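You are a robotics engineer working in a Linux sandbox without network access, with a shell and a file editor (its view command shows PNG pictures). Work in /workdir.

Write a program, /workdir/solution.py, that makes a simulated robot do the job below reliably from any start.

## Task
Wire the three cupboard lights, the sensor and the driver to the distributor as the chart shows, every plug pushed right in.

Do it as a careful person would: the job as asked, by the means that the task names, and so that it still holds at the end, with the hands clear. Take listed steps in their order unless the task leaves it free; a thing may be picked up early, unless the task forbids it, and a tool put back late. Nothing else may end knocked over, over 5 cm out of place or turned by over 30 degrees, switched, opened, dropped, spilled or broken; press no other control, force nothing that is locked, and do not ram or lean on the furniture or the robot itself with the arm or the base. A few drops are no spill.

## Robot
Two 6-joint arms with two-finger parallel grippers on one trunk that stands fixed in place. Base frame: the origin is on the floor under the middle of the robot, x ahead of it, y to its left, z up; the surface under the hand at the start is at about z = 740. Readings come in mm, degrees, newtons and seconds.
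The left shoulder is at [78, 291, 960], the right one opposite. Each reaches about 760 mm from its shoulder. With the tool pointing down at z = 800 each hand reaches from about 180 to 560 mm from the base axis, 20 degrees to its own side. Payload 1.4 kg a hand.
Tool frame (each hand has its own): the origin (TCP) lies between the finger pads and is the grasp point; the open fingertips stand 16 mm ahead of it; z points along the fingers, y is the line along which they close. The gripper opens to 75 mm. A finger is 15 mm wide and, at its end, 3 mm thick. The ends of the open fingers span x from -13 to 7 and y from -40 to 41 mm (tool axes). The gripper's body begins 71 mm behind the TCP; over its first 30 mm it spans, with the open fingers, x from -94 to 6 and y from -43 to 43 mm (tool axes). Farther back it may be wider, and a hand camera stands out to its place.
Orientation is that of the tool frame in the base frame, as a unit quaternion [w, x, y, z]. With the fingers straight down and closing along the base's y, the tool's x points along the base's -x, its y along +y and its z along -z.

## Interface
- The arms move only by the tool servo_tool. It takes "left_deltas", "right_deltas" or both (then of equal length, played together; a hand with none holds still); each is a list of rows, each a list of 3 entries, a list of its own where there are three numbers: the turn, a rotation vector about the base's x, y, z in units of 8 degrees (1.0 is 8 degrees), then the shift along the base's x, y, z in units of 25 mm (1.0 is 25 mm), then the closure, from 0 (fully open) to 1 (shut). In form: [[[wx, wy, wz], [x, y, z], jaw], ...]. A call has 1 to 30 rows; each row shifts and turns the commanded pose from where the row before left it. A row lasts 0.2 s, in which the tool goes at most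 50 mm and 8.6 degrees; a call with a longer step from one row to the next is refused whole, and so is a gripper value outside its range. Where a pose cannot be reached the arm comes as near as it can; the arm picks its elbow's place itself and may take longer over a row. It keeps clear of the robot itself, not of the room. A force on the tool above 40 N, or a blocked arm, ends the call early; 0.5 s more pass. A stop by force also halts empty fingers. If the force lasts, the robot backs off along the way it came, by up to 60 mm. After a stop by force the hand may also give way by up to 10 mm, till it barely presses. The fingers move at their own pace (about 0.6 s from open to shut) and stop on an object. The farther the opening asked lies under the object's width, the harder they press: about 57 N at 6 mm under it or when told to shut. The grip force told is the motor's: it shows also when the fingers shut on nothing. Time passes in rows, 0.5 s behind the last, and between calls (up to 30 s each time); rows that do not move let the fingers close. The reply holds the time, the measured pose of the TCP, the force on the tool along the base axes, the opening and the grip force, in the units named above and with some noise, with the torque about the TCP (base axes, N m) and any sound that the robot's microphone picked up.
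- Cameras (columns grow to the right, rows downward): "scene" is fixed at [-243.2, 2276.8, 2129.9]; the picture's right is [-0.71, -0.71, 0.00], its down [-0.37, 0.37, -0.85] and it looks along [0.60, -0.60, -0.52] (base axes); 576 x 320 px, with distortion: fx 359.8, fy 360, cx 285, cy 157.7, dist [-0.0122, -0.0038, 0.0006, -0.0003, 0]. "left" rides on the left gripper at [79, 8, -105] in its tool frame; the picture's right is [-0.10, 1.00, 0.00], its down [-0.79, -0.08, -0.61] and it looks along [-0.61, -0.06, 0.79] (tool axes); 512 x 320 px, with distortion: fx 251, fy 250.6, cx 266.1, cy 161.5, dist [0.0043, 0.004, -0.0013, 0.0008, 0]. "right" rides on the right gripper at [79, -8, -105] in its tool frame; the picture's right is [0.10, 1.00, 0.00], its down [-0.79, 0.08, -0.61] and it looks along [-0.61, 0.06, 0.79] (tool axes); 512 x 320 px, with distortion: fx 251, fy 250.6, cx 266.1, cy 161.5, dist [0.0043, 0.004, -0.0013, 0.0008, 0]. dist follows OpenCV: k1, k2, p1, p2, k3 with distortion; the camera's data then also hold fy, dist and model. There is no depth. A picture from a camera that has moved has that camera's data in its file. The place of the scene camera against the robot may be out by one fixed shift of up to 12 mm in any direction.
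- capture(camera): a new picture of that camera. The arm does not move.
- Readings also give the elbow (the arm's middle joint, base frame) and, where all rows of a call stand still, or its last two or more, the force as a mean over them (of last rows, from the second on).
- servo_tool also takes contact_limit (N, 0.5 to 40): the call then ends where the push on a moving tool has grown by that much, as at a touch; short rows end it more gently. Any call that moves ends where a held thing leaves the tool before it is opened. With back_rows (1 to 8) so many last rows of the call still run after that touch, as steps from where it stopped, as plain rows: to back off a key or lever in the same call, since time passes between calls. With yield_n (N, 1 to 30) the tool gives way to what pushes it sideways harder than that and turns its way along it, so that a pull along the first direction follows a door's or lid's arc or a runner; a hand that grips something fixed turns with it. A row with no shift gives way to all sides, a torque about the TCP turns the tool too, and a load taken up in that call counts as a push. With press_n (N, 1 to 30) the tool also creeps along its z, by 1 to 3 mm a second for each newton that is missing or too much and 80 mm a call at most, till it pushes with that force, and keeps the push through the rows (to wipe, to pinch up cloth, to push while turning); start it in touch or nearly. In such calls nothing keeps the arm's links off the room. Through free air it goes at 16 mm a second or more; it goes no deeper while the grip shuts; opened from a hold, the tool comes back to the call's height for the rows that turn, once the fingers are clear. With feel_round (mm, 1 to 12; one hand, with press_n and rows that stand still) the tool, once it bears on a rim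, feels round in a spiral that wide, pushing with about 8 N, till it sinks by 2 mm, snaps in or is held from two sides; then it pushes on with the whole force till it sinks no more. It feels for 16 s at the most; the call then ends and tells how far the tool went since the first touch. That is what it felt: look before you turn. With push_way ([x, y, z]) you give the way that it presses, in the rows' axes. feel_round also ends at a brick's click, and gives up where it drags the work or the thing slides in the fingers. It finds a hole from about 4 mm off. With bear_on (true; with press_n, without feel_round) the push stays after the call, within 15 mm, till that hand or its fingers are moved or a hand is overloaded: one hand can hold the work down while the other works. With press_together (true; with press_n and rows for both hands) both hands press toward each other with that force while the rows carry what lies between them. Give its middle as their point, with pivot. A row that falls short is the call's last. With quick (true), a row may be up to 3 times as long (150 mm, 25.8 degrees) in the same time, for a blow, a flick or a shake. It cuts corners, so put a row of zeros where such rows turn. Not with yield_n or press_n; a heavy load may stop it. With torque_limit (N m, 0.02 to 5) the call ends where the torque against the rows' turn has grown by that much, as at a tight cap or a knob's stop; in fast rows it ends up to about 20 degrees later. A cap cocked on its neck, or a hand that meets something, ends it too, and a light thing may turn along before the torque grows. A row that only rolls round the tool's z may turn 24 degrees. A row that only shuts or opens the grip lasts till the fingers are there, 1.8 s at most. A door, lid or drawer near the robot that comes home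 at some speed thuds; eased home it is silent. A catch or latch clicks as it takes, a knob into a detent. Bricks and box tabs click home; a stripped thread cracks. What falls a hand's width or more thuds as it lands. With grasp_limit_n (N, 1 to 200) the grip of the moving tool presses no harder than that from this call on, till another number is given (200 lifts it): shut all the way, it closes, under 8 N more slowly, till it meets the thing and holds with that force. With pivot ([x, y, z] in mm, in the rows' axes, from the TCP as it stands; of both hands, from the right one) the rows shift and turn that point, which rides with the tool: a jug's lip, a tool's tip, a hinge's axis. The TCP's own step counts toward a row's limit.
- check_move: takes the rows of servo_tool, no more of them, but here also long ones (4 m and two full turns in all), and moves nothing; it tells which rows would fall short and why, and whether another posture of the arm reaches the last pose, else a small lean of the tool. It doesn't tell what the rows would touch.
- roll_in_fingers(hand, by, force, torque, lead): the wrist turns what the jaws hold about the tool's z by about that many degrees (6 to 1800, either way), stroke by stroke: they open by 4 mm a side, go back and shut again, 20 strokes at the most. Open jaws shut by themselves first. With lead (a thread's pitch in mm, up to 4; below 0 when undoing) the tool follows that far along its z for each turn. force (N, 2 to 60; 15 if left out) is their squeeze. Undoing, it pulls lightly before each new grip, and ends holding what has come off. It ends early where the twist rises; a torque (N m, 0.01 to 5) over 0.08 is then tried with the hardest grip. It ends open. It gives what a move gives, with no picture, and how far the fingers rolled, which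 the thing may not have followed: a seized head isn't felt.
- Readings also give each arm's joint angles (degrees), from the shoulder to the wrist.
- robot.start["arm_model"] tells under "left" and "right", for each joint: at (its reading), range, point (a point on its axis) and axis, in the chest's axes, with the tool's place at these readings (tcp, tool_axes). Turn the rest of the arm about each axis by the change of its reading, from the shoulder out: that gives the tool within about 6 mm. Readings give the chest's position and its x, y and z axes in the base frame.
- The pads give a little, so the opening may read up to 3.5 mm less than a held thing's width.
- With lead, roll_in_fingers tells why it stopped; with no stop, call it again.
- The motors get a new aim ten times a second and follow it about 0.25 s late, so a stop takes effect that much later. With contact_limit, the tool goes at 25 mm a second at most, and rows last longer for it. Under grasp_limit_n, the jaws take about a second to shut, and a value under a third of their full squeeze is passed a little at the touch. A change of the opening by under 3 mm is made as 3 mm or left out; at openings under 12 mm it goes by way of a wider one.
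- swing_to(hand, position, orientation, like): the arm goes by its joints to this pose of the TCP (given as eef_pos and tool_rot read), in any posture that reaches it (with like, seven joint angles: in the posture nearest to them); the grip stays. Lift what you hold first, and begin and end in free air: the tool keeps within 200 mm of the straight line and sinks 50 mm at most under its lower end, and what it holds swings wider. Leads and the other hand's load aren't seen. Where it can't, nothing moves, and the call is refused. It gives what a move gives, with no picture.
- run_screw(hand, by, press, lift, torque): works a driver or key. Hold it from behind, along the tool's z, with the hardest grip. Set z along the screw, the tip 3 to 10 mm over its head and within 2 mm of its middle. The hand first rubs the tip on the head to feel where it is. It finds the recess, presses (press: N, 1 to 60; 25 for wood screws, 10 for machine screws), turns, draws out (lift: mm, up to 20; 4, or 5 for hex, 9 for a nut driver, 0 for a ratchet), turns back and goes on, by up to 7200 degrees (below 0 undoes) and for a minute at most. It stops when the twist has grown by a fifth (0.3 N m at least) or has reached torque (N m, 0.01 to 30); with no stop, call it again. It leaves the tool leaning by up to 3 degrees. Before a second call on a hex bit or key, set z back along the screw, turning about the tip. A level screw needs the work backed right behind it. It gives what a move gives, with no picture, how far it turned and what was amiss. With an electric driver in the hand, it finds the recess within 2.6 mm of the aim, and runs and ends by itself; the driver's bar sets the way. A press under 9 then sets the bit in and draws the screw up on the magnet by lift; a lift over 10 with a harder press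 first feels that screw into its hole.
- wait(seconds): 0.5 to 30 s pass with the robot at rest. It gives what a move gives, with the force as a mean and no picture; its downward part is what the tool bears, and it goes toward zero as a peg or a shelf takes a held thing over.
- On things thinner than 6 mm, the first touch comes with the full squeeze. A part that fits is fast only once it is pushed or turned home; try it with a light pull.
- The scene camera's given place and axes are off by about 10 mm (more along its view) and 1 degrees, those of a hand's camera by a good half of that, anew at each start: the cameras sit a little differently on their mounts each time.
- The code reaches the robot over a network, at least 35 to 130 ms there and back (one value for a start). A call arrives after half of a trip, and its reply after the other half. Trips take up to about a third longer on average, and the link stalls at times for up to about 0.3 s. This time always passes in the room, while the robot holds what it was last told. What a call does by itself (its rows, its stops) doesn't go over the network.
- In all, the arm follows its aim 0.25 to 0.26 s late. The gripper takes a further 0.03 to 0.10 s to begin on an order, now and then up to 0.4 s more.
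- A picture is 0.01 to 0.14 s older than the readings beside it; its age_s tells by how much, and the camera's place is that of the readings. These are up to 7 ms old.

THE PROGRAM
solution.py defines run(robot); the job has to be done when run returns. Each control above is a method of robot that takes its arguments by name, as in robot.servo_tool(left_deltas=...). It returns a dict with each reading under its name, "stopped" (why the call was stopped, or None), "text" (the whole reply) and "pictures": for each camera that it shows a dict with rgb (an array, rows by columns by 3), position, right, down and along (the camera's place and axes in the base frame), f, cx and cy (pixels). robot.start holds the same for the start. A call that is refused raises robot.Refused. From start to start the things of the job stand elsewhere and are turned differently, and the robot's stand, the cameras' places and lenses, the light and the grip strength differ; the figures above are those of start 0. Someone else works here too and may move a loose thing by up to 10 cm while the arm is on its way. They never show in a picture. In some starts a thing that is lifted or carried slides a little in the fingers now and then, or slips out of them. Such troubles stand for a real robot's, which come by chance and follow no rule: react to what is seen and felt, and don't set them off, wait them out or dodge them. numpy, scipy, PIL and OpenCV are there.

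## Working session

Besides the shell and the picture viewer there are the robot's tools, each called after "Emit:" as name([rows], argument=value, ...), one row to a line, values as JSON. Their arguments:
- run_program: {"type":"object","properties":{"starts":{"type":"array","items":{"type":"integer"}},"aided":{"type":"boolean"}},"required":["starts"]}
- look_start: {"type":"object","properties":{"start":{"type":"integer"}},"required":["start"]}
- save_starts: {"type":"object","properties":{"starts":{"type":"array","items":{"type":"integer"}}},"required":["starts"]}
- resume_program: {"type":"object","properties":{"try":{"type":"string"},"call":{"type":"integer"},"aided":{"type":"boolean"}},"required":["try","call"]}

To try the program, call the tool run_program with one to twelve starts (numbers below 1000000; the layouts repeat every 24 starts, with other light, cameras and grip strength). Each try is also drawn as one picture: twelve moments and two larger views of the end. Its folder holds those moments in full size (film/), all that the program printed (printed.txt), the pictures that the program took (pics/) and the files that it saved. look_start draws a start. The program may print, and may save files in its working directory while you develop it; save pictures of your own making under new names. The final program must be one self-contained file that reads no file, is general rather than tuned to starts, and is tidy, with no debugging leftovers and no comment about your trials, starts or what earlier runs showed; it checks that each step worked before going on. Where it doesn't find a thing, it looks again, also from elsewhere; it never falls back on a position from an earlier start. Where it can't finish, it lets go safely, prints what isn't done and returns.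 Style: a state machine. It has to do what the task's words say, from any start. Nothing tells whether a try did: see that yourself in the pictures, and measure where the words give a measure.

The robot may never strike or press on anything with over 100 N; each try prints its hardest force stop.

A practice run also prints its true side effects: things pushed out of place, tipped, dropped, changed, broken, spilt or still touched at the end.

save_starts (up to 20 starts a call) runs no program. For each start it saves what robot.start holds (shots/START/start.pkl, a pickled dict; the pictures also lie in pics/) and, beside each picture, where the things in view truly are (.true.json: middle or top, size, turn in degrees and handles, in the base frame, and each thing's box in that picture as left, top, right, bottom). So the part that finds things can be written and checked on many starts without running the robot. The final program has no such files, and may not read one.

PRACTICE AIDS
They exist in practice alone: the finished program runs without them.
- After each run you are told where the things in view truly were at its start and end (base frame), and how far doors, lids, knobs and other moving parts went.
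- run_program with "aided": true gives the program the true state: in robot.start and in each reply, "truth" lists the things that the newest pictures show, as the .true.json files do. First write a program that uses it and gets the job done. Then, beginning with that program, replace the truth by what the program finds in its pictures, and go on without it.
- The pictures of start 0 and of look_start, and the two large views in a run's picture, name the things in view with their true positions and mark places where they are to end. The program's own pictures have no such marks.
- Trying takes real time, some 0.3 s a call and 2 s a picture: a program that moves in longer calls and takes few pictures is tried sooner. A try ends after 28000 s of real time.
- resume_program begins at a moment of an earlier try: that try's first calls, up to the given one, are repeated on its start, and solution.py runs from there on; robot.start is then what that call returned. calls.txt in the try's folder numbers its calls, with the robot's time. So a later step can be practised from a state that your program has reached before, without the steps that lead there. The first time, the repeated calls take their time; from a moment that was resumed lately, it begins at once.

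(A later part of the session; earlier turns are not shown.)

```bash
cd /workdir; cat dev/pu.py; python3 dev/pu.py 025 | cut -c1-230 | tail -50
```

```text
"""pu.py runs... : one line a probe (ALL=1: also the first-time successes)"""
import sys,re,os,glob,numpy as np,collections
def arr(t): return [np.array(list(map(float,x.split()))) for x in re.findall(r'\[([-\d. e]+)\]',t)]
C=collections.Counter(); F=[]
for r in sys.argv[1:]:
  for f in sorted(glob.glob(f'/workdir/runs/{r}*/log.txt')):
    n=0; line=''; hand=''
    for l in open(f):
        if not l.startswith('['): continue
        k,t=l[1:].split()[0],l.split('] ',1)[1]
        if t.startswith('plan '): col=t.split()[1]; plan=f.split('/')[-2].split('start')[1]+' '+col+' '+' '.join(t.split(' to ')[1].split()[:2]); n=0
        if t.startswith('in hand'): x=t.split(); hand=f'@{k} p{x[2]} r{x[3]} f{x[4]}/{x[5]} g{x[6]}'
        if t.startswith('== RESEAT'): line='RESEAT'; sh=0; n=9
        if t.startswith('probe'): n+=1; line=t[6:].strip().replace(' ',''); sh=0
        if t.startswith('  shove'): sh=int(t.split()[1])
        if t.startswith('  push'): a=arr(t)[0]; line+=f' {sh}:{a[0]:.1f},{a[1]:.0f},{a[2]:.0f}'
        if 'stopped:' in t and line: line+=' !'+('blk' if 'blocked' in t else '40N')
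        if t.startswith('  eased'):
            ok='snap' in t; C[col,min(n,3),ok]+=1
            if ok: F.append(sh)
            if n>1 or not ok or os.environ.get('ALL'): print(plan,hand,line,'SNAP'*ok)
            line=''
print(sorted(C.items())); print(sorted(collections.Counter(F).items()))
100 white 213.0 left @542 p-21.0 r7.0 f0.15/0.53 g12.2 [0.0,0.8](0.0,0) 0:8.5,0,-4 4:8.0,1,-5 7:8.2,0,-5 10:8.6,1,-4 13:8.4,1,-5 16:7.0,1,-7 
100 white 213.0 left @568 p-17.0 r6.25 f0.17/0.59 g11.9 [0.0,3.8](0.0,0) 0:8.7,-1,-3 4:8.6,-1,-7 
100 white 213.0 left @590 p-20.0 r5.75 f0.18/0.61 g11.9 [0.0,1.5](6.0,0) 0:7.3,0,-3 4:7.5,1,-5 7:7.5,0,-4 10:5.3,1,-6 13:4.4,1,-7 
100 white 213.0 left @615 p-5.0 r0.5 f0.15/0.48 g11.9 [2.2,2.5](0.0,0) 0:8.9,-1,-1 4:8.6,0,-4 7:8.8,-0,-4 10:9.1,-0,-4 13:8.9,-0,-4 16:9.0,-0,-4 16:8.9,-0,-4 19:8.8,-0,-4 !blk 22:20.7,4,-6 
100 black 139.0 left @822 p-22.0 r4.5 f0.57/1.55 g11.9 [0.0,0.8](0.0,0) 0:14.3,0,-6 4:14.6,1,-6 
100 black 139.0 left @839 p-6.0 r1.0 f0.61/1.35 g11.5 [0.0,3.8](0.0,0) 0:13.4,1,-4 4:12.4,0,-5 7:12.1,1,-4 10:9.5,2,-3 13:6.7,2,-2 16:2.3,2,-1 SNAP
109 red -80.0 right @609 p-8.0 r1.0 f0.86/1.85 g12.0 RESEAT 0:7.7,0,-0 4:8.2,0,-1 7:8.3,0,-0 10:8.1,-0,-0 13:8.1,-0,-0 16:7.9,-0,-0 16:7.8,-0,-1 19:7.7,-0,-1 22:7.3,-0,-2 
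109 red -80.0 right @609 p-8.0 r1.0 f0.86/1.85 g12.0 RESEAT 0:-2.5,-0,0 4:-2.1,0,0 7:-1.8,-0,1 10:-1.9,-1,1 13:-2.2,-1,1 16:-2.1,-1,1 16:-2.4,-1,1 19:-2.3,-1,1 22:-2.7,-1,1 
110 white -48.0 left @255 p5.0 r-1.25 f0.22/0.62 g12.2 [0.0,0.8](0.0,0) 0:5.5,-2,-0 4:3.8,-0,-0 7:3.6,1,-1 10:2.5,2,-0 !40N 13:-5.9,-4,-1 
110 white -223.0 right @391 p14.0 r-0.75 f0.39/1.24 g12.0 [0.0,0.8](0.0,0) 0:12.3,1,-3 4:12.2,-1,-7 
110 white -223.0 right @414 p11.0 r-1.0 f0.35/1.22 g12.0 [0.0,3.8](0.0,0) 0:11.3,-1,-0 4:10.0,-1,-1 7:10.1,-1,-1 10:9.8,-0,-0 13:9.1,-1,-1 16:8.5,-0,-1 16:8.3,-0,-1 !blk 19:8.1,-2,-1 !blk 22:7.8,-2,-1 !blk 
110 white -223.0 right @414 p11.0 r-1.0 f0.35/1.22 g12.0 RESEAT 0:7.2,-1,0 4:6.7,-1,-0 7:6.8,-0,0 10:2.6,-0,0 SNAP
110 red -80.0 right @741 p-8.0 r1.0 f0.89/1.89 g12.2 RESEAT 0:7.4,1,0 4:7.5,2,-0 7:7.5,3,0 10:7.6,4,1 13:7.5,4,0 16:7.2,4,0 16:6.8,4,-0 19:6.1,4,1 22:5.2,4,0 
110 red -80.0 right @741 p-8.0 r1.0 f0.89/1.89 g12.2 RESEAT 0:8.1,1,0 4:8.2,1,0 7:8.1,2,1 10:8.1,4,1 13:5.5,4,2 16:5.0,4,2 16:4.9,4,2 19:4.8,4,2 22:4.6,4,3 
110 red -80.0 right @838 p1.0 r-0.25 f0.56/1.32 g11.7 [0.0,3.8](0.0,0) 0:11.9,1,-2 4:10.0,2,-2 7:9.8,3,-2 10:4.8,4,-2 SNAP
111 white -223.0 right @338 p4.0 r1.5 f0.16/0.47 g12.0 [0.0,0.8](0.0,0) 0:10.7,1,-1 4:9.1,-0,-2 7:8.1,-1,-2 10:7.4,-0,-2 13:6.3,-0,-2 16:5.8,0,-2 16:5.0,-0,-2 !blk 19:5.4,-0,-2 !blk 22:4.8,-1,-2 !blk 
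111 white -223.0 right @338 p4.0 r1.5 f0.16/0.47 g12.0 RESEAT 0:6.2,1,-0 4:6.4,1,0 7:6.5,0,1 10:6.4,-0,1 13:6.0,-1,1 16:4.0,-1,1 SNAP
111 red -80.0 right @645 p-9.0 r0.75 f0.8/1.8 g12.0 RESEAT 0:5.9,1,0 4:6.0,2,-0 7:6.1,2,0 10:6.2,3,1 13:5.9,3,1 16:5.8,3,0 16:5.8,3,0 19:5.5,3,0 22:5.3,3,-0 
111 red -80.0 right @645 p-9.0 r0.75 f0.8/1.8 g12.0 RESEAT 0:1.7,0,-0 4:1.5,1,-0 7:1.7,2,0 10:1.4,3,1 13:0.5,3,1 16:0.2,3,1 16:0.3,3,1 19:0.3,3,1 22:0.1,3,1 
111 red -80.0 right @741 p3.0 r-1.0 f0.46/1.13 g12.0 [0.0,3.8](0.0,0) 0:8.3,1,-3 4:6.7,1,-4 7:6.1,1,-4 10:4.9,2,-3 13:3.5,2,-3 16:-0.4,2,-3 SNAP
112 black 80.0 left @544 p-7.0 r3.25 f0.55/0.98 g11.7 [0.0,0.8](0.0,0) 0:17.4,1,-5 4:17.6,1,-7 
112 black 80.0 left @561 p-1.0 r4.5 f0.61/1.12 g11.7 [0.0,3.8](0.0,0) 0:17.4,1,-4 4:17.4,1,-6 7:17.5,1,-6 10:17.2,1,-6 
112 black 80.0 left @581 p-4.0 r5.0 f0.51/1.02 g11.7 [0.0,1.5](6.0,0) 0:18.1,1,-6 
112 black 80.0 left @596 p-24.0 r7.25 f0.64/1.3 g11.7 [2.2,2.5](-4.0,0) 0:19.2,1,-14 
112 black 80.0 left @736 p-10.0 r2.5 f0.62/1.07 g12.0 [-2.2,2.5](0.0,0) 0:14.8,0,-4 4:14.8,1,-10 
112 black 80.0 left @755 p-7.0 r2.0 f0.62/1.07 g12.0 [0.0,1.5](-6.0,0) 0:12.3,1,-4 4:7.5,1,-4 7:6.4,1,-4 10:5.1,1,-4 13:0.9,1,-3 SNAP
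112 red -80.0 left @859 p-6.0 r1.25 f0.91/1.89 g12.0 RESEAT 0:5.2,1,0 4:5.5,0,-0 7:5.6,1,0 10:5.8,1,1 13:5.6,1,1 16:5.3,1,2 16:5.2,1,2 19:4.9,2,2 22:4.0,2,1 
112 red -80.0 left @929 p2.0 r2.5 f0.41/0.62 g12.2 [0.0,3.8](0.0,0) 0:10.8,1,-3 4:9.1,1,-3 7:9.1,1,-3 10:7.5,1,-3 13:4.0,1,-2 SNAP
113 white -223.0 left @340 p-4.0 r4.0 f0.35/0.94 g12.2 [0.0,0.8](0.0,-24) 0:15.9,1,-3 4:13.7,-1,-7 
113 white -223.0 left @357 p-11.0 r4.75 f0.07/1.13 g11.8 [0.0,3.8](0.0,-12) 0:17.7,-4,-7 
113 white -223.0 left @379 p-5.0 r1.5 f0.19/0.66 g11.8 [0.0,1.5](6.0,-12) 0:9.5,1,6 4:9.3,1,5 7:9.1,2,5 10:8.6,3,5 13:8.1,2,5 16:8.0,1,4 16:7.6,0,3 19:5.7,-1,-3 22:-3.2,-4,-12 
113 white -223.0 left @409 p1.0 r4.5 f0.15/0.49 g12.2 [2.2,2.5](0.0,-24) 0:2.3,0,1 4:-5.2,1,4 
113 black 80.0 left @712 p-5.0 r0.75 f0.68/1.35 g11.8 [0.0,0.8](0.0,0) 0:15.5,-1,-10 
113 black 80.0 left @730 p-6.0 r1.0 f0.69/1.41 g11.8 [0.0,3.8](0.0,0) 0:12.2,0,-5 4:11.7,0,-5 7:11.8,0,-5 10:9.0,0,-3 13:3.5,0,-1 16:0.1,0,-2 SNAP
[(('black', 1, False), 4), (('black', 1, True), 16), (('black', 2, False), 1), (('black', 2, True), 3), (('black', 3, False), 2), (('red', 1, True), 9), (('red', 3, False), 7), (('red', 3, True), 3), (('white', 1, False), 5), (('w
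[(10, 28), (13, 36), (16, 29), (19, 1), (22, 1)]
```

```bash
cd /workdir; cat dev/ih5.py; cat src/i_outlines.py
```

```text
"""ih5.py RUN.. : in-hand pairs with the fitted outline; samples() for tuning"""
exec(open('/workdir/dev/lr.py').read())
def samples(names):
    for n in names:
        R=Run(n)
        for i,l in enumerate(R.log):
            if '] plan ' in l: colour=l.split('] plan ')[1].split()[0]
            if '] in hand' in l:
                k=int(l[1:].split()[0]); x=np.array(list(map(float,l.split('|')[1].split())))
                ks=sorted(j for j in R.D['views'] if j<=k)[-2:]; V=[R.view(j) for j in ks]
                after=[]
                for t in R.log[i+1:]:
                    if '== ' in t and 'INSERT' not in t: break
                    after.append(t)
                yield R,k,colour,V,Grip(V[0].arm,x[:3],x[3:].reshape(3,3),BODY_HOLDS[0]),after
def held(v,g,colour):
    axes=v.tool@g.tool.T; return Plug(colour,v.tcp-axes@g.tcp,axes)
def crop(v,p0,img,k,draw=()):
    u,w=map(int,v.project(p0.place(-3.0))); off=(u-20,w-30)
    im=np.ascontiguousarray(zoom(img[w-30:w+32,u-20:u+20].astype('f4'),k).clip(0,255).astype('u1'))
    for q,col in draw:
        for x,z in ((13,6.5),(-13,6.5),(-13,-6.5)):
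            for ys in ((-10,-7),(7,10)):
                a=(np.column_stack(v.project(q.place(np.array([x,x]),np.array(ys),z)))-off+.5)*k-.5; cv2.line(im,np.int32(a[0]*8),np.int32(a[1]*8),col,1,cv2.LINE_AA,3)
    return np.ascontiguousarray(im[::-1,::-1])
if __name__=='__main__':
    out=[]; K=float(os.environ.get('K',4)); pick=os.environ.get('C')
    for R,k,colour,V,g,after in samples(sys.argv[1:]):
        if pick and colour not in pick and str(k) not in pick.split(','): continue
        pitch,rise=sit_in_hand(V,R.board,g,colour); p0=held(V[0],g,colour); p1=held(V[0],g.tipped(pitch,rise),colour)
        paint=np.min([shade_of(v,R.board,colour) for v in V],0)
        ims=[crop(V[0],p0,255*(v.rgb/255)**.6,K,[(p1,(255,255,0))]) for v in V]+[crop(V[0],p0,np.dstack([paint*200+30]*3),K,[(p1,(255,255,0))])]
        cv2.putText(ims[0],f"{R.name[-3:]} {k}",(2,12),0,.4,(255,255,0)); cv2.putText(ims[2],f"{pitch:.0f} {rise:.1f} {'ok' if any('snap' in t for t in after) else 'X'}",(2,12),0,.4,(0,255,255))
        out.append(np.hstack(ims))
    a=int(os.environ.get('A',0)); save(out[a:a+int(os.environ.get('M',20))],int(1500//out[0].shape[1]),'b')
# ----------------------------------------------------------------------------------------------------------------
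# A plug's outline against the table tells how it sits in the fingers, or in its socket
# ----------------------------------------------------------------------------------------------------------------

DROOP = 4.0  # the cable mostly props a lying plug's tail up by about this angle


def paint_of(view, board, colour):
    return np.ascontiguousarray(paints(view, board)[..., COLOURS.index(colour)])


def shade_of(view, board, colour):
    """Like the plug's paint, but a white plug also shows where the fingers' shadow falls on it."""
    paint = paint_of(view, board, colour)
    return np.maximum(paint, greyness(relief_of(view, board)[0])) if colour == WHITE else paint


def sit_in_hand(views, board, grip, colour):
    """The held plug's pitch and rise against the grip, from views in which only the background differs.

    The camera looks along the plug from behind and above. Points in the plug's upright plane are complex numbers.
    """
    view, paint = views[0], np.min([shade_of(each, board, colour) for each in views], 0)
    axes = view.tool @ grip.tool.T
    plug = Plug(colour, view.tcp - axes @ grip.tcp, axes)
    eye = complex(*((view.eye - plug.centre) @ axes)[::2])
    pitch, rise = [each.ravel() for each in np.meshgrid(np.arange(-32.0, 16.0), np.arange(-5.0, 8.0, 0.25))]
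    lefts = np.arange(-4.5, 4.6, 1.0)
    height = np.full(len(lefts), HALF_WIDTH) if view.gap < 15.0 else math.sqrt(2.0) * HALF_WIDTH - np.abs(lefts)
    corners = np.array([along * (HALF_LENGTH - 0.4) + 1j * up * (height - 0.4) for along in (-1, 1) for up in (-1, 1)])
    rays = corners * np.exp(1j * np.radians(pitch))[:, None, None] + 1j * rise[:, None, None] - eye

    def steps(way):
        """The fall of the paint across the upper (1) or the lower (-1) edge, for each pose and each column."""
        edge = np.take_along_axis(rays, (way * np.angle(-rays / eye)).argmax(1)[:, None], 1)[:, 0]
        inner, outer = [eye + edge * (1.0 + 1j * way * offset / np.abs(edge)) for offset in (-1.0, 1.0)]
        return np.subtract(*[lookup(paint, *view.project(plug.place(p.real, lefts, p.imag))) for p in (inner, outer)])

    fit = steps(1).mean(1) + np.sort(steps(-1), 1)[:, -3:].mean(1)
    best = (fit - 0.03 * (((pitch + DROOP) / 10.0) ** 2 + ((rise + pitch / 5.0 - height.max() + HALF_WIDTH) / 2.5) ** 2)).argmax()
    note("in hand", pitch[best], rise[best], steps(1).mean(1)[best].round(2), fit[best].round(2), view.gap, "|", *grip.tcp, *grip.tool.ravel())  #DBG
    return pitch[best], rise[best]


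def sit_in_socket(view, board, colour, socket):
    """How far a plug stands out of its socket by the place of its rear and tail; infinite if it is not there."""
    grid = board.plan(-8.0, socket + 18.0, SOCKET_HEIGHT - 0.5 * HALF_WIDTH, (96, 73), 0.5)
    paint, seen = view.sample(grid.points(), paint_of(view, board, colour))
    behind, aside = np.meshgrid(np.arange(-8.0, 12.0, 0.5), np.arange(-10.0, 10.1, 0.5), indexing="ij")
    shape = np.abs(aside) < np.interp(behind, (-0.1, 0.1, TAIL, TAIL + 0.1), (HALF_WIDTH, 4.0, 2.7, CABLE_RADIUS))
    fits = cv2.matchTemplate(paint * seen, blur(shape.astype(np.float32), 1.5), cv2.TM_CCOEFF_NORMED).max(1)
    note("in socket", colour, socket, 16.0 + 0.5 * fits.argmax() - 2 * HALF_LENGTH, fits.max().round(2))  #DBG
    return 16.0 + 0.5 * fits.argmax() - 2 * HALF_LENGTH if fits.max() > 0.6 else math.inf
```

```bash
cd /workdir && wc -l src/*.py
```

```text
   213 src/a_geometry.py
   165 src/b_arm.py
   194 src/c_calibration.py
   188 src/d_motion.py
   145 src/e_board.py
    73 src/f_chart.py
   232 src/g_leads.py
   218 src/h_plans.py
    53 src/i_outlines.py
   124 src/j_wiring.py
   473 src/z_job.py
  2078 total
```

```bash
cd /workdir && cat src/z_job.py
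```

```text
# ----------------------------------------------------------------------------------------------------------------
# The job
# ----------------------------------------------------------------------------------------------------------------

# Hand poses for the first look round, as (x, y on the arm's own side, z, heading to that side, tilt).
OVERVIEW = ((300, 330, 960, 0, -5), (330, 150, 980, 0, 10), (370, 220, 950, 0, 28), (380, 20, 950, -20, 22),
            (290, 60, 920, -30, 0))
SOCKETS = (*LAMPS, *TERMINALS.values())
LIFT, CARRY = 24.0, 52.0
FLEX = 0.35  # mm that the hand seems to advance for each newton that it pushes with
# How to try the pin, as (left, up) from the socket and a pitch; one that misses slides down the face.
PROBES = ((0.0, 0.8, 0.0), (0.0, 3.8, 0.0), (0.0, 1.5, 6.0), (2.2, 2.5, 0.0), (-2.2, 2.5, 0.0), (0.0, 1.5, -6.0),
          (0.0, -2.0, 0.0), (0.0, 6.0, 3.0))
# Each push as (N, pitch, yaw): the hand rocks by these angles, and holds less hard, so that a canted pin straightens.
PUSHES = ((4, 0, 0), (7, 0, 0), (10, 3, 0), (13, 4, 0), (16, 5, 0), (16, 4, 2), (19, 4, -2), (22, 5, 0), (25, 3, 0))
STEADY_PUSH, PUSHING_GRIP, FULL_GRIP = 10.0, 27.0, 200.0  # N; harder pushes come as pulses
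PULLS = (0.0, 5.0, 9.0, 13.0)
SEATED = 4.5  # a plug that is seen farther out of its socket than this is pushed again
SURE_PAIRING = 25.0
DETOUR = 5.0  # a direct plan that costs more than this is weighed against laying the plug down first
MOST_SETBACKS, MOST_RESEATS, MOST_STATES = 8, 2, 700


class State(enum.Enum):
    SURVEY = "find the board and calibrate the arms"
    CHART = "read the chart"
    SCAN = "find the loose plugs"
    CHOOSE = "choose the next plug"
    INSPECT = "look closely at the plug"
    DRAW = "draw the plug away from the board"
    PICK = "pick up the plug"
    LAY = "lay the plug down"
    GAUGE = "see how the plug sits in the fingers"
    INSERT = "plug it in"
    VERIFY = "check the sockets"
    RESEAT = "push a plug home again"
    RECOVER = "let go and get clear"
    FINISH = "withdraw"
    DONE = "done"


class Job:
    """The state machine: each state's method does its step, checks it and returns the next state."""

    def __init__(self, robot):
        self.rig = Rig(robot)
        self.arms = self.rig.arms
        self.views = [View(robot.start["pictures"][arm.hand], arm) for arm in self.arms]
        self.board = self.wiring = self.table = None
        self.step = self.end = self.plan = self.grip = self.held = None
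        self.is_due, self.opening = False, OPEN_GAP
        self.setbacks = self.doubts = 0

    def run(self, state=State.SURVEY):
        for count in itertools.count():
            note("==", state.name)  #DBG
            try:
                state = getattr(self, state.name.lower())()
            except Trouble as trouble:
                print(f"Could not {state.value}: {trouble}.")
                note("TROUBLE", state.name, trouble)  #DBG
                self.setbacks += 1
                state = (State.DONE if state is State.FINISH else State.FINISH if self.setbacks > MOST_SETBACKS + 2
                         else State.RECOVER)
            if state is State.DONE:
                return self.report()
            if state is State.CHOOSE and count > MOST_STATES:
                state = State.FINISH

    def report(self):
        if not self.wiring:
            print("Not done: nothing is wired.")
            return
        undone = [end.colour for end in self.wiring.ends if end.socket is None or not end.snapped]
        print(f"Not done: these plugs are not right in: {', '.join(undone)}." if undone else "Done: all nine plugs are in.")

    # Looking

    def behold(self, ahead, left, height, swing, tilt, distance, arms=None):
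        """A view of a place in the board's frame, by the arm on that side if it can, or None."""
        point = self.board.place(ahead, left, height)
        arms = arms or sorted(self.arms, key=lambda arm: -arm.side * point[1])
        return self.rig.behold(arms, point, self.board.heading + swing, tilt, distance)

    def vary(self, spread):
        """An offset that differs after each setback, so that a second look comes from elsewhere."""
        return spread * math.sin(2.4 * (self.setbacks + self.doubts))

    def look_round(self, arm):
        """Views of the table with open fingers, from which the camera's mount is found."""
        arm.set_gap(FULL_GAP)
        views = []
        for x, y, z, heading, tilt in OVERVIEW:
            self.rig.reach(arm, vec(x + self.vary(20.0), arm.side * (y + self.vary(40.0)), z),
                           tool_axes(arm.side * heading + self.vary(12.0), tilt))
            views.append(self.rig.look(arm))
        groups = [views] + [list(group) for group in itertools.combinations(views, 2)]
        if arm.eye is arm.told_eye and not any(find_mount(arm, group) for group in groups):
            raise Trouble(f"the {arm.hand} fingertips do not stand out in the pictures")
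        return views

    def survey(self):
        views = self.views[:2] + [view for arm in self.arms for view in self.look_round(arm)]
        survey = Survey(self.arms)
        for view in views:
            view.update()
            survey.add(view)
        survey.fit()
        self.board, likeness = Board.find(views)
        note("board", self.board.origin, self.board.heading, likeness)  #DBG
        if likeness < 0.4:
            raise Trouble("the board is not in sight")
        for arm in self.arms[::-1]:
            arm.set_gap(0.0)
            sights = [(-65, left, SOCKET_HEIGHT, 0, 30, 183) for left in (260, 130, 0, -100)]
            sights += [(-120, -50, TABLE, -85, 20, 235), (-100, 80, TABLE, -50, 20, 235), (-95, 285, TABLE, 45, 20, 235),
                       (-120, 380, TABLE, 80, 20, 235), (-190, 300, TABLE, 0, 0, 235), (-150, 80, TABLE, 0, 0, 235)]
            for ahead, left, height, swing, tilt, distance in sights:
                view = self.behold(ahead, 30.0 + arm.side * left, height, arm.side * swing, tilt, distance, [arm])
                if view:
                    views.append(view)
                    survey.add(view)
        agreeing = survey.fit()
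        sighted = self.board.refine(views, SOCKETS)
        note("survey", agreeing, sighted, *[arm.model for arm in self.arms])  #DBG
        if min(agreeing) < 150 or sighted < 8:
            raise Trouble("too few marks and sockets are seen")
        self.views = views
        return State.CHART

    def chart(self):
        readings = []
        for arm in self.arms:
            arm.set_gap(FULL_GAP)
        for left, swing, tilt, distance in ((220, 0, 52, 450), (205, 10, 58, 400), (240, -10, 55, 420), (220, 20, 50, 470)):
            view = self.behold(195.0, left + self.vary(40.0), TABLE + 110.0, swing + self.vary(8.0), tilt, distance)
            reading = view and read_chart(view, self.board, self.views)
            note("chart", reading)  #DBG
            if reading and reading in readings:
                self.wiring = Wiring(self.board, reading)
                return State.SCAN
            readings.append(reading)
        raise Trouble("no two readings agree")

    def scan(self):
        spots = [(-65, 370), (-180, 370), (-180, 160), (-65, 160), (-65, -50), (-180, -50), (-180, -260), (-65, -260)]
        for arm in self.arms:
            arm.set_gap(0.0)
        views = [self.behold(ahead + self.vary(15.0), left + self.vary(35.0), TABLE, self.vary(15.0), 0.0, 235.0)
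                 for ahead, left in (spots[::-1] if self.arms[0] in self.rig.parked else spots)]
        self.table = Scan([view for view in views if view], self.board)
        self.wiring.update(self.table)
        return State.CHOOSE

    # Deciding

    def choose(self):
        if not self.wiring.loose():
            return State.VERIFY
        steps, margin = self.wiring.steps()
        note("margin", margin, self.wiring.misfit[np.triu_indices(6, 1)].round())  #DBG
        if (margin < SURE_PAIRING or not all(step.end.in_sight for step in steps)) and self.doubts < 2:
            self.doubts += 1
            return State.SCAN
        self.step = next((step for step in steps if self.wiring.is_in_the_way(step, steps[0])), steps[0])
        self.end, self.is_due = self.step.end, self.step is steps[0]
        if not self.end.in_sight:
            raise Trouble(f"a {self.end.colour} plug is not in sight")
        self.make_plan()
        return State.INSPECT

    def planner(self, plug):
        end, board = self.end, self.board
        loose = [other.plug for other in self.wiring.loose() if other is not end and other.in_sight]
        seated = [seat(board, other.colour, other.socket) for other in self.wiring.seated() if other is not end]
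        return Planner(self.arms, board, plug, self.step.socket, loose, seated, end.failures, end.droop)

    def places(self, planner, stow):
        """Where the chosen plug could be laid down, given where the other end of its lead is."""
        other, arches = self.step.other, set(itertools.chain(*self.wiring.circuits)) - {self.step.socket}
        if other is None or other.socket is not None:
            return planner.places(self.table, self.board.place(-45.0, self.step.other_socket, TABLE), True, arches, stow)
        return planner.places(self.table, other.plug.place(-HALF_LENGTH - TAIL) if other.in_sight else None, False, arches, stow)

    def make_plan(self, sure=True):
        end, planner = self.end, self.planner(self.end.plug)
        self.plan = cheapest([planner.direct(end.plug)] if self.is_due and sure else [])
        if self.plan.cost > DETOUR:
            grips, drawing = list(planner.grips()), cheapest(planner.drawings())
            detour = planner.detour(grips, self.places(planner, stow=end.colour != WHITE and not self.is_due))
            self.plan = detour if detour.cost + 1.0 < self.plan.cost else self.plan
            self.plan = drawing if not self.plan or drawing.cost < cheapest(grips).cost else self.plan
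        if not self.plan:
            raise Trouble(f"no hand can take the {end.colour} plug")
        p, g = self.plan, self.plan.grip  #DBG
        note("plan", end.colour, self.board.local(end.plug.centre)[:2].round(), round(end.plug.heading), "to", self.step.socket, g.arm.hand, "cost", round(p.cost, 1), "z", g.tool[:, 2], "rev" * int(g.tool[1, 1] < 0), "DRAWING" * (g.hold is END_TO_END), "along", round(g.hold.along), "roll", p.lean[1], "goal", p.goal and (self.board.local(p.goal.centre)[:2].round().tolist(), round(p.goal.heading)))  #DBG

    def look_closely(self):
        """Renews the chosen plug's pose from a near view by the arm that is to handle it."""
        end, grip = self.end, self.plan.grip
        grip.arm.set_gap(OPEN_GAP)
        view = self.rig.behold([grip.arm], end.plug.centre, heading_of(grip.pose(end.plug)[1][:, 1]) - 90.0, 3.0, 205.0)
        if view:
            near = [plug for plug in Scan([view], self.board).plugs(end.colour, end.plug.centre, 45.0)
                    if plug.fit > 0.8 * LEAST_FIT[end.colour] and norm(plug.centre - end.plug.centre) < 30.0]
            note("inspect", [((p.centre - end.plug.centre) @ end.plug.axes, round(wrap(p.heading - end.plug.heading), 1), round(float(p.fit), 2), round(float(p.surety), 2)) for p in near])  #DBG
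            if not near:
                raise Trouble(f"the {end.colour} plug is not where it was")
            end.see(min(near, key=lambda plug: norm(plug.centre - end.plug.centre) - 10.0 * plug.fit))

    def inspect(self):
        self.look_closely()
        self.make_plan(sure=self.end.plug.surety > 0.6 or self.end.handled > 2)
        return State.DRAW if self.plan.grip.hold is END_TO_END else State.PICK

    # Handling

    def close_on(self, gap=0.0):
        """Sets the open fingers about the chosen plug as planned, and closes them to this gap."""
        rig, grip, plug = self.rig, self.plan.grip, self.end.plug
        arm, (tcp, tool) = grip.arm, grip.pose(plug)
        self.end.failures[grip.hold] += 1
        self.opening = max(grip.hold.gap, OPEN_GAP)
        arm.set_gap(grip.hold.gap)
        rig.reach(arm, tcp + 19.0 * UP, tool)
        rig.move(arm, (tcp + 13.0 * UP, tool), speed=5.0)
        rig.settle(arm, tcp + 13.0 * UP, tool, (1.8, 1.0, 2.5), plug.axes)
        rig.move(arm, (tcp, tool), speed=3.5)
        note("down", (arm.true_pose()[0] - tcp) @ plug.axes, arm.force)  #DBG
        if arm.true_pose()[0][2] < tcp[2] + 6.0 or arm.force[2] < 3.0:
            rig.settle(arm, tcp, tool, (3.0, 2.0, 0.9), plug.axes, nudges=3)
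        if arm.true_pose()[0][2] > tcp[2] + 3.5:
            raise Trouble("something lies under the fingers")
        rig.grip(arm, gap)
        note("shut", (arm.true_pose()[0] - tcp) @ plug.axes, np.degrees(rotvec_of(arm.true_pose()[1] @ tool.T)), arm.gap, arm.force)  #DBG

    def take_hold(self):
        grip = self.plan.grip
        if not grip.is_holding():
            raise Trouble("the fingers did not close on the plug alone")
        self.grip = self.held = grip.closed(*grip.arm.true_pose(), self.end.plug)

    def draw(self):
        end, arm = self.end, self.plan.grip.arm
        self.close_on(2 * HALF_LENGTH - 4.0)
        at, rot = arm.true_pose()
        self.rig.tow(arm, (at + self.plan.goal.centre - end.plug.centre + 3.0 * UP, rot), speed=5.0)
        note("drawn", arm.gap, arm.force)  #DBG
        if arm.gap < 2 * HALF_LENGTH - 2.5:
            raise Trouble("the fingers did not keep it")
        end.plug.centre = self.plan.goal.centre
        self.let_go(arm)
        return State.CHOOSE

    def pick(self):
        self.close_on()
        self.take_hold()
        self.lift()
        self.end.failures.clear()
        self.end.handled += 1
        return State.LAY if self.plan.goal else State.GAUGE

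    def lift(self):
        """Raises the held plug, drawing it back from under whatever may lie on its nose and away from the board."""
        arm, plug = self.grip.arm, self.grip.below(self.end.plug)
        at, rot = arm.true_pose()
        shift = -18.0 * level(plug.heading)
        shift -= max(0.0, self.board.local(plug.centre + shift)[0] + 35.0) * self.board.axes[:, 0]
        shift *= arm.strain(at + shift + LIFT * UP, rot) < math.inf
        self.rig.tow(arm, (at + 0.2 * shift + 7.0 * UP, rot), (at + shift + LIFT * UP, rot), speed=9.0)
        self.grip.check()

    def put_down(self, grip, goal):
        arm = grip.arm
        tcp, tool = grip.pose(goal)
        at, rot = arm.true_pose()
        over = tcp + LIFT * UP - 25.0 * level(goal.heading)
        rise = min(norm(over - at) / 4.0, CARRY - LIFT) * UP
        self.rig.tow(arm, (at + rise, rot), (over + rise, tool), (over, tool), speed=15.0)
        grip.check()
        self.rig.move(arm, (tcp + 6.0 * UP, tool), (tcp - 0.5 * UP, tool), speed=6.0)
        self.end.plug = grip.below(self.end.plug)
        self.let_go(arm)

    def let_go(self, arm):
        self.grip = None
        self.rig.grip(arm, max(arm.gap, self.opening))
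        at, rot = arm.true_pose()
        if at[2] < CRUISE:
            self.rig.move(arm, (vec(at[:2], CRUISE), rot), speed=14.0)

    def lay(self):
        self.put_down(self.grip, self.plan.goal)
        return State.CHOOSE if self.is_due else State.SCAN

    # Plugging in

    def gauge(self):
        rig, end, grip = self.rig, self.end, self.grip
        toward = math.copysign(1.0, self.step.other_socket - self.step.socket)
        upright = 8.0 - math.degrees(math.atan2(grip.tool[0, 2], -grip.tool[2, 2]))
        poses = [grip.pose(seat(self.board, end.colour, self.step.socket + toward * left, SOCKET_HEIGHT + up, 95.0,
                                (upright + pitch, self.plan.lean[1])))
                 for pitch in (0.0, 12.0) for left, up in ((35, 20), (10, 10), (-15, 20), (-40, 10))]
        poses = [pose for pose in poses if grip.arm.strain(*pose) < math.inf][:2]
        if not poses:
            raise Trouble("the hand cannot show it to its camera")
        at, rot = grip.arm.true_pose()
        views = []
        for way in ([(at + (CARRY - LIFT) * UP, rot), poses[0]], poses[-1:]):
            rig.tow(grip.arm, *way, speed=15.0)
            grip.check()
            views.append(rig.look(grip.arm))
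        pitch, rise = sit_in_hand(views, self.board, grip, end.colour)
        self.held, end.droop = grip.tipped(pitch, rise), -pitch
        return State.INSERT

    def line_up(self, out, left=0.0, up=0.0):
        """The hand's pose with the held plug so far out of its socket, and so far off the socket's axis."""
        return self.held.pose(seat(self.board, self.end.colour, self.step.socket + left, SOCKET_HEIGHT + up, out, self.plan.lean))

    def insert(self):
        rig, end, arm, pin = self.rig, self.end, self.held.arm, PIN[self.end.colour]
        *probe, pitch = PROBES[end.misses % len(PROBES)]
        planner = self.planner(end.plug)
        self.plan = next(filter(None, (planner.way_in(self.held, pitch + skew) for skew in (0, -4, 4, -8, 8))), None)
        if not self.plan:
            raise Trouble("it sits askew in the fingers")
        rig.tow(arm, self.line_up(60.0, 26.0 * arm.side, 24.0), self.line_up(32.0, 26.0 * arm.side, 16.0), speed=12.0)
        offset = self.socket_offset(rig.look(arm)) + probe
        rig.move(arm, self.line_up(pin + 18.0, offset[0], 12.0), self.line_up(pin + 10.0, *offset), speed=10.0)
        rig.move(arm, self.line_up(pin + 5.0, *offset), speed=3.0)
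        rig.settle(arm, *self.line_up(pin + 5.0, *offset), (1.8, 0.5, 0.5), self.board.axes,
                   self.held.point(HALF_LENGTH + pin), nudges=8)
        self.held.check()
        note("probe", probe, self.plan.lean)  #DBG
        return self.drive_home(offset)

    def drive_home(self, offset):
        """Pushes the plug in and lets go of it if it snaps home or sticks; else draws it back for another try."""
        end = self.end
        end.snapped = self.push(offset)
        if end.snapped or not self.draw_back():
            end.socket, end.step, self.doubts = self.step.socket, self.step, 0
            self.let_go(self.held.arm)
            return State.SCAN if end.snapped and self.wiring.loose() else State.VERIFY
        end.socket, end.misses = None, end.misses + 1
        if end.misses % 4 == 0:
            raise Trouble("the plug does not go home")
        return State.GAUGE

    def way_left(self, offset, force=0.0):
        """How far the held plug seems to be from home, as (out, left, up), while the hand pushes with this force."""
        (at, rot), (tcp, tool) = self.held.arm.true_pose(), self.line_up(0.0, *offset)
        tip = self.held.point(HALF_LENGTH + PIN[self.end.colour])
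        return (at + rot @ tip - tcp - tool @ tip) @ self.board.axes * [-1, 1, 1] + [FLEX * force, 0, 0]

    def socket_offset(self, view):
        """How far (left, up) the open sockets near the plug's own are seen from where they are reckoned to be."""
        filled = [end.socket for end in self.wiring.ends]
        near = [left for left in SOCKETS if left not in filled and abs(left - self.step.socket) < 100.0]
        sightings = self.board.sightings(view, near, 4.0)
        note("offsets", [(left, (seen - [left, SOCKET_HEIGHT]).round(1)) for left, seen in sightings])  #DBG
        weights = [1.0 / (1.0 + abs(left - self.step.socket) / 30.0) for left, _ in sightings]
        return sum((weight * (seen - [left, SOCKET_HEIGHT]) for weight, (left, seen) in zip(weights, sightings)),
                   np.zeros(2)) / (0.25 + sum(weights))

    def push(self, offset):
        """Feeds the pin into the socket and pushes ever harder until the plug snaps home. Tells whether it did."""
        rig, arm = self.rig, self.held.arm
        tcp, tool = self.line_up(0.0, *offset)
        tip, ahead = self.held.point(HALF_LENGTH + PIN[self.end.colour]), self.board.axes[:, 0]
        rig.heard, steady, stopped = "", 1.5, None
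        rig.squeeze(arm, PUSHING_GRIP)
        rig.move(arm, (tcp, tool), speed=2.0)
        for force, pitch, yaw in PUSHES:
            out, *aside = self.way_left(offset, 0.0 if stopped else steady)
            note("  push", steady, self.way_left(offset, 0.0 if stopped else steady), arm.force, rig.heard)  #DBG
            astray = out < -5.0 or norm(aside) > 6.5 or (out > 14.0 and force > STEADY_PUSH)
            if "snap" in rig.heard or astray or "force" in str(stopped):
                break
            note("  shove", force)  #DBG
            steady, rock = min(force, STEADY_PUSH), turn(self.board.axes @ np.radians([0.0, pitch, yaw]))
            peak, one_way, other_way = [rig.loaded(arm, spin @ tool, tip, force * ahead) for spin in (np.eye(3), rock, rock.T)]
            pulse = [peak, one_way, peak, other_way, peak] if pitch else []
            stopped = rig.ramp(arm, *pulse, *[rig.loaded(arm, tool, tip, steady * ahead)] * 2)
        rig.ramp(arm, rig.loaded(arm, tool, tip, 0.0 * ahead), pace=4.0)
        rig.squeeze(arm, FULL_GRIP)
        note("  eased", self.way_left(offset), arm.force, arm.gap, rig.heard)  #DBG
        return "snap" in rig.heard

    def draw_back(self):
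        """Pulls the held plug back from its socket, harder if it sticks. Tells whether it came."""
        rig, arm, back = self.rig, self.held.arm, -self.board.axes[:, 0]
        (at, rot), tool, tip = arm.true_pose(), self.line_up(0.0)[1], self.held.point(HALF_LENGTH)
        start = at + rot @ tip
        rig.move(arm, (at + 20.0 * back, rot), speed=4.0)
        for force in PULLS:
            if force:
                rig.ramp(arm, *[rig.loaded(arm, tool, tip, force * back)] * 2)
            at, rot = arm.true_pose()
            note("  pull", force, (at + rot @ tip - start) @ self.board.axes, arm.force)  #DBG
            if (at + rot @ tip - start) @ back > 8.0 + FLEX * force:
                return True
        rig.ramp(arm, rig.loaded(arm, tool, tip, 0.0 * back), pace=4.0)
        return False

    def way_out(self, end):
        """How far a plug is seen to stand out of its socket; if it seems to, the middle one of three looks counts."""
        outs = []
        for swing, tilt in ((0.0, 0.0), (25.0, -8.0), (-25.0, 4.0)):
            view = self.behold(-27.0, end.socket, SOCKET_HEIGHT, swing + self.vary(8.0), tilt, 180.0)
            outs += [sit_in_socket(view, self.board, end.colour, end.socket)] if view else []
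            if outs and outs[0] <= SEATED:
                break
        return np.median(outs) if outs else 0.0

    def verify(self):
        for arm in self.arms:
            arm.set_gap(0.0)
        for end in sorted(self.wiring.seated(), key=lambda end: (end.snapped, -end.socket)):
            if end.reseats < MOST_RESEATS and not (end.snapped and self.wiring.loose()):
                out = self.way_out(end)
                if out > SEATED or not end.snapped:
                    end.plug = seat(self.board, end.colour, end.socket, out=min(out, 8.0))
                    self.end, self.step = end, end.step
                    return State.RESEAT
        return State.SCAN if self.wiring.loose() else State.FINISH

    def reseat(self):
        end = self.end
        end.reseats, end.droop = end.reseats + 1, 0.0
        self.plan = cheapest(self.planner(end.plug).entries[BODY_HOLDS[0]])
        if not self.plan:
            raise Trouble("no hand can reach it")
        end.plug.axes = frame(self.board.heading, *self.plan.lean)
        self.close_on()
        if self.plan.grip.arm.gap < 9.0:
            self.wiring.unseat(end)
        self.take_hold()
        return self.drive_home(np.zeros(2))

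    # Ending

    def recover(self):
        grip, self.grip = self.grip, None
        if grip and grip.is_holding():
            self.lay_aside(grip)
        for arm in self.arms:
            if arm not in self.rig.parked:
                self.let_go(arm)
        if self.setbacks > MOST_SETBACKS:
            return State.FINISH
        return State.SCAN if self.wiring else State.CHART if len(self.views) > 2 else State.SURVEY

    def lay_aside(self, grip):
        """Draws the held plug back from the board and lays it on a clear spot, unless it lies on the table already."""
        at, rot = grip.arm.true_pose()
        if (at + rot @ grip.point(0.0))[2] > TABLE + 12.0:
            back = min(LAID + 5.0 - self.board.local(grip.below(self.end.plug).centre)[0], 0.0)
            self.rig.follow(grip.arm, self.rig.path(grip.arm, [(at + back * self.board.axes[:, 0], rot)], 5.0))
            grip.check()
            planner = self.planner(grip.below(self.end.plug))
            self.put_down(grip, planner.detour([Plan(0.0, grip)], self.places(planner, stow=False)).goal or planner.plug)

    def finish(self):
        for arm in self.arms:
            self.rig.park(arm)
        return State.DONE


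def run(robot):
    Job(robot).run()
```

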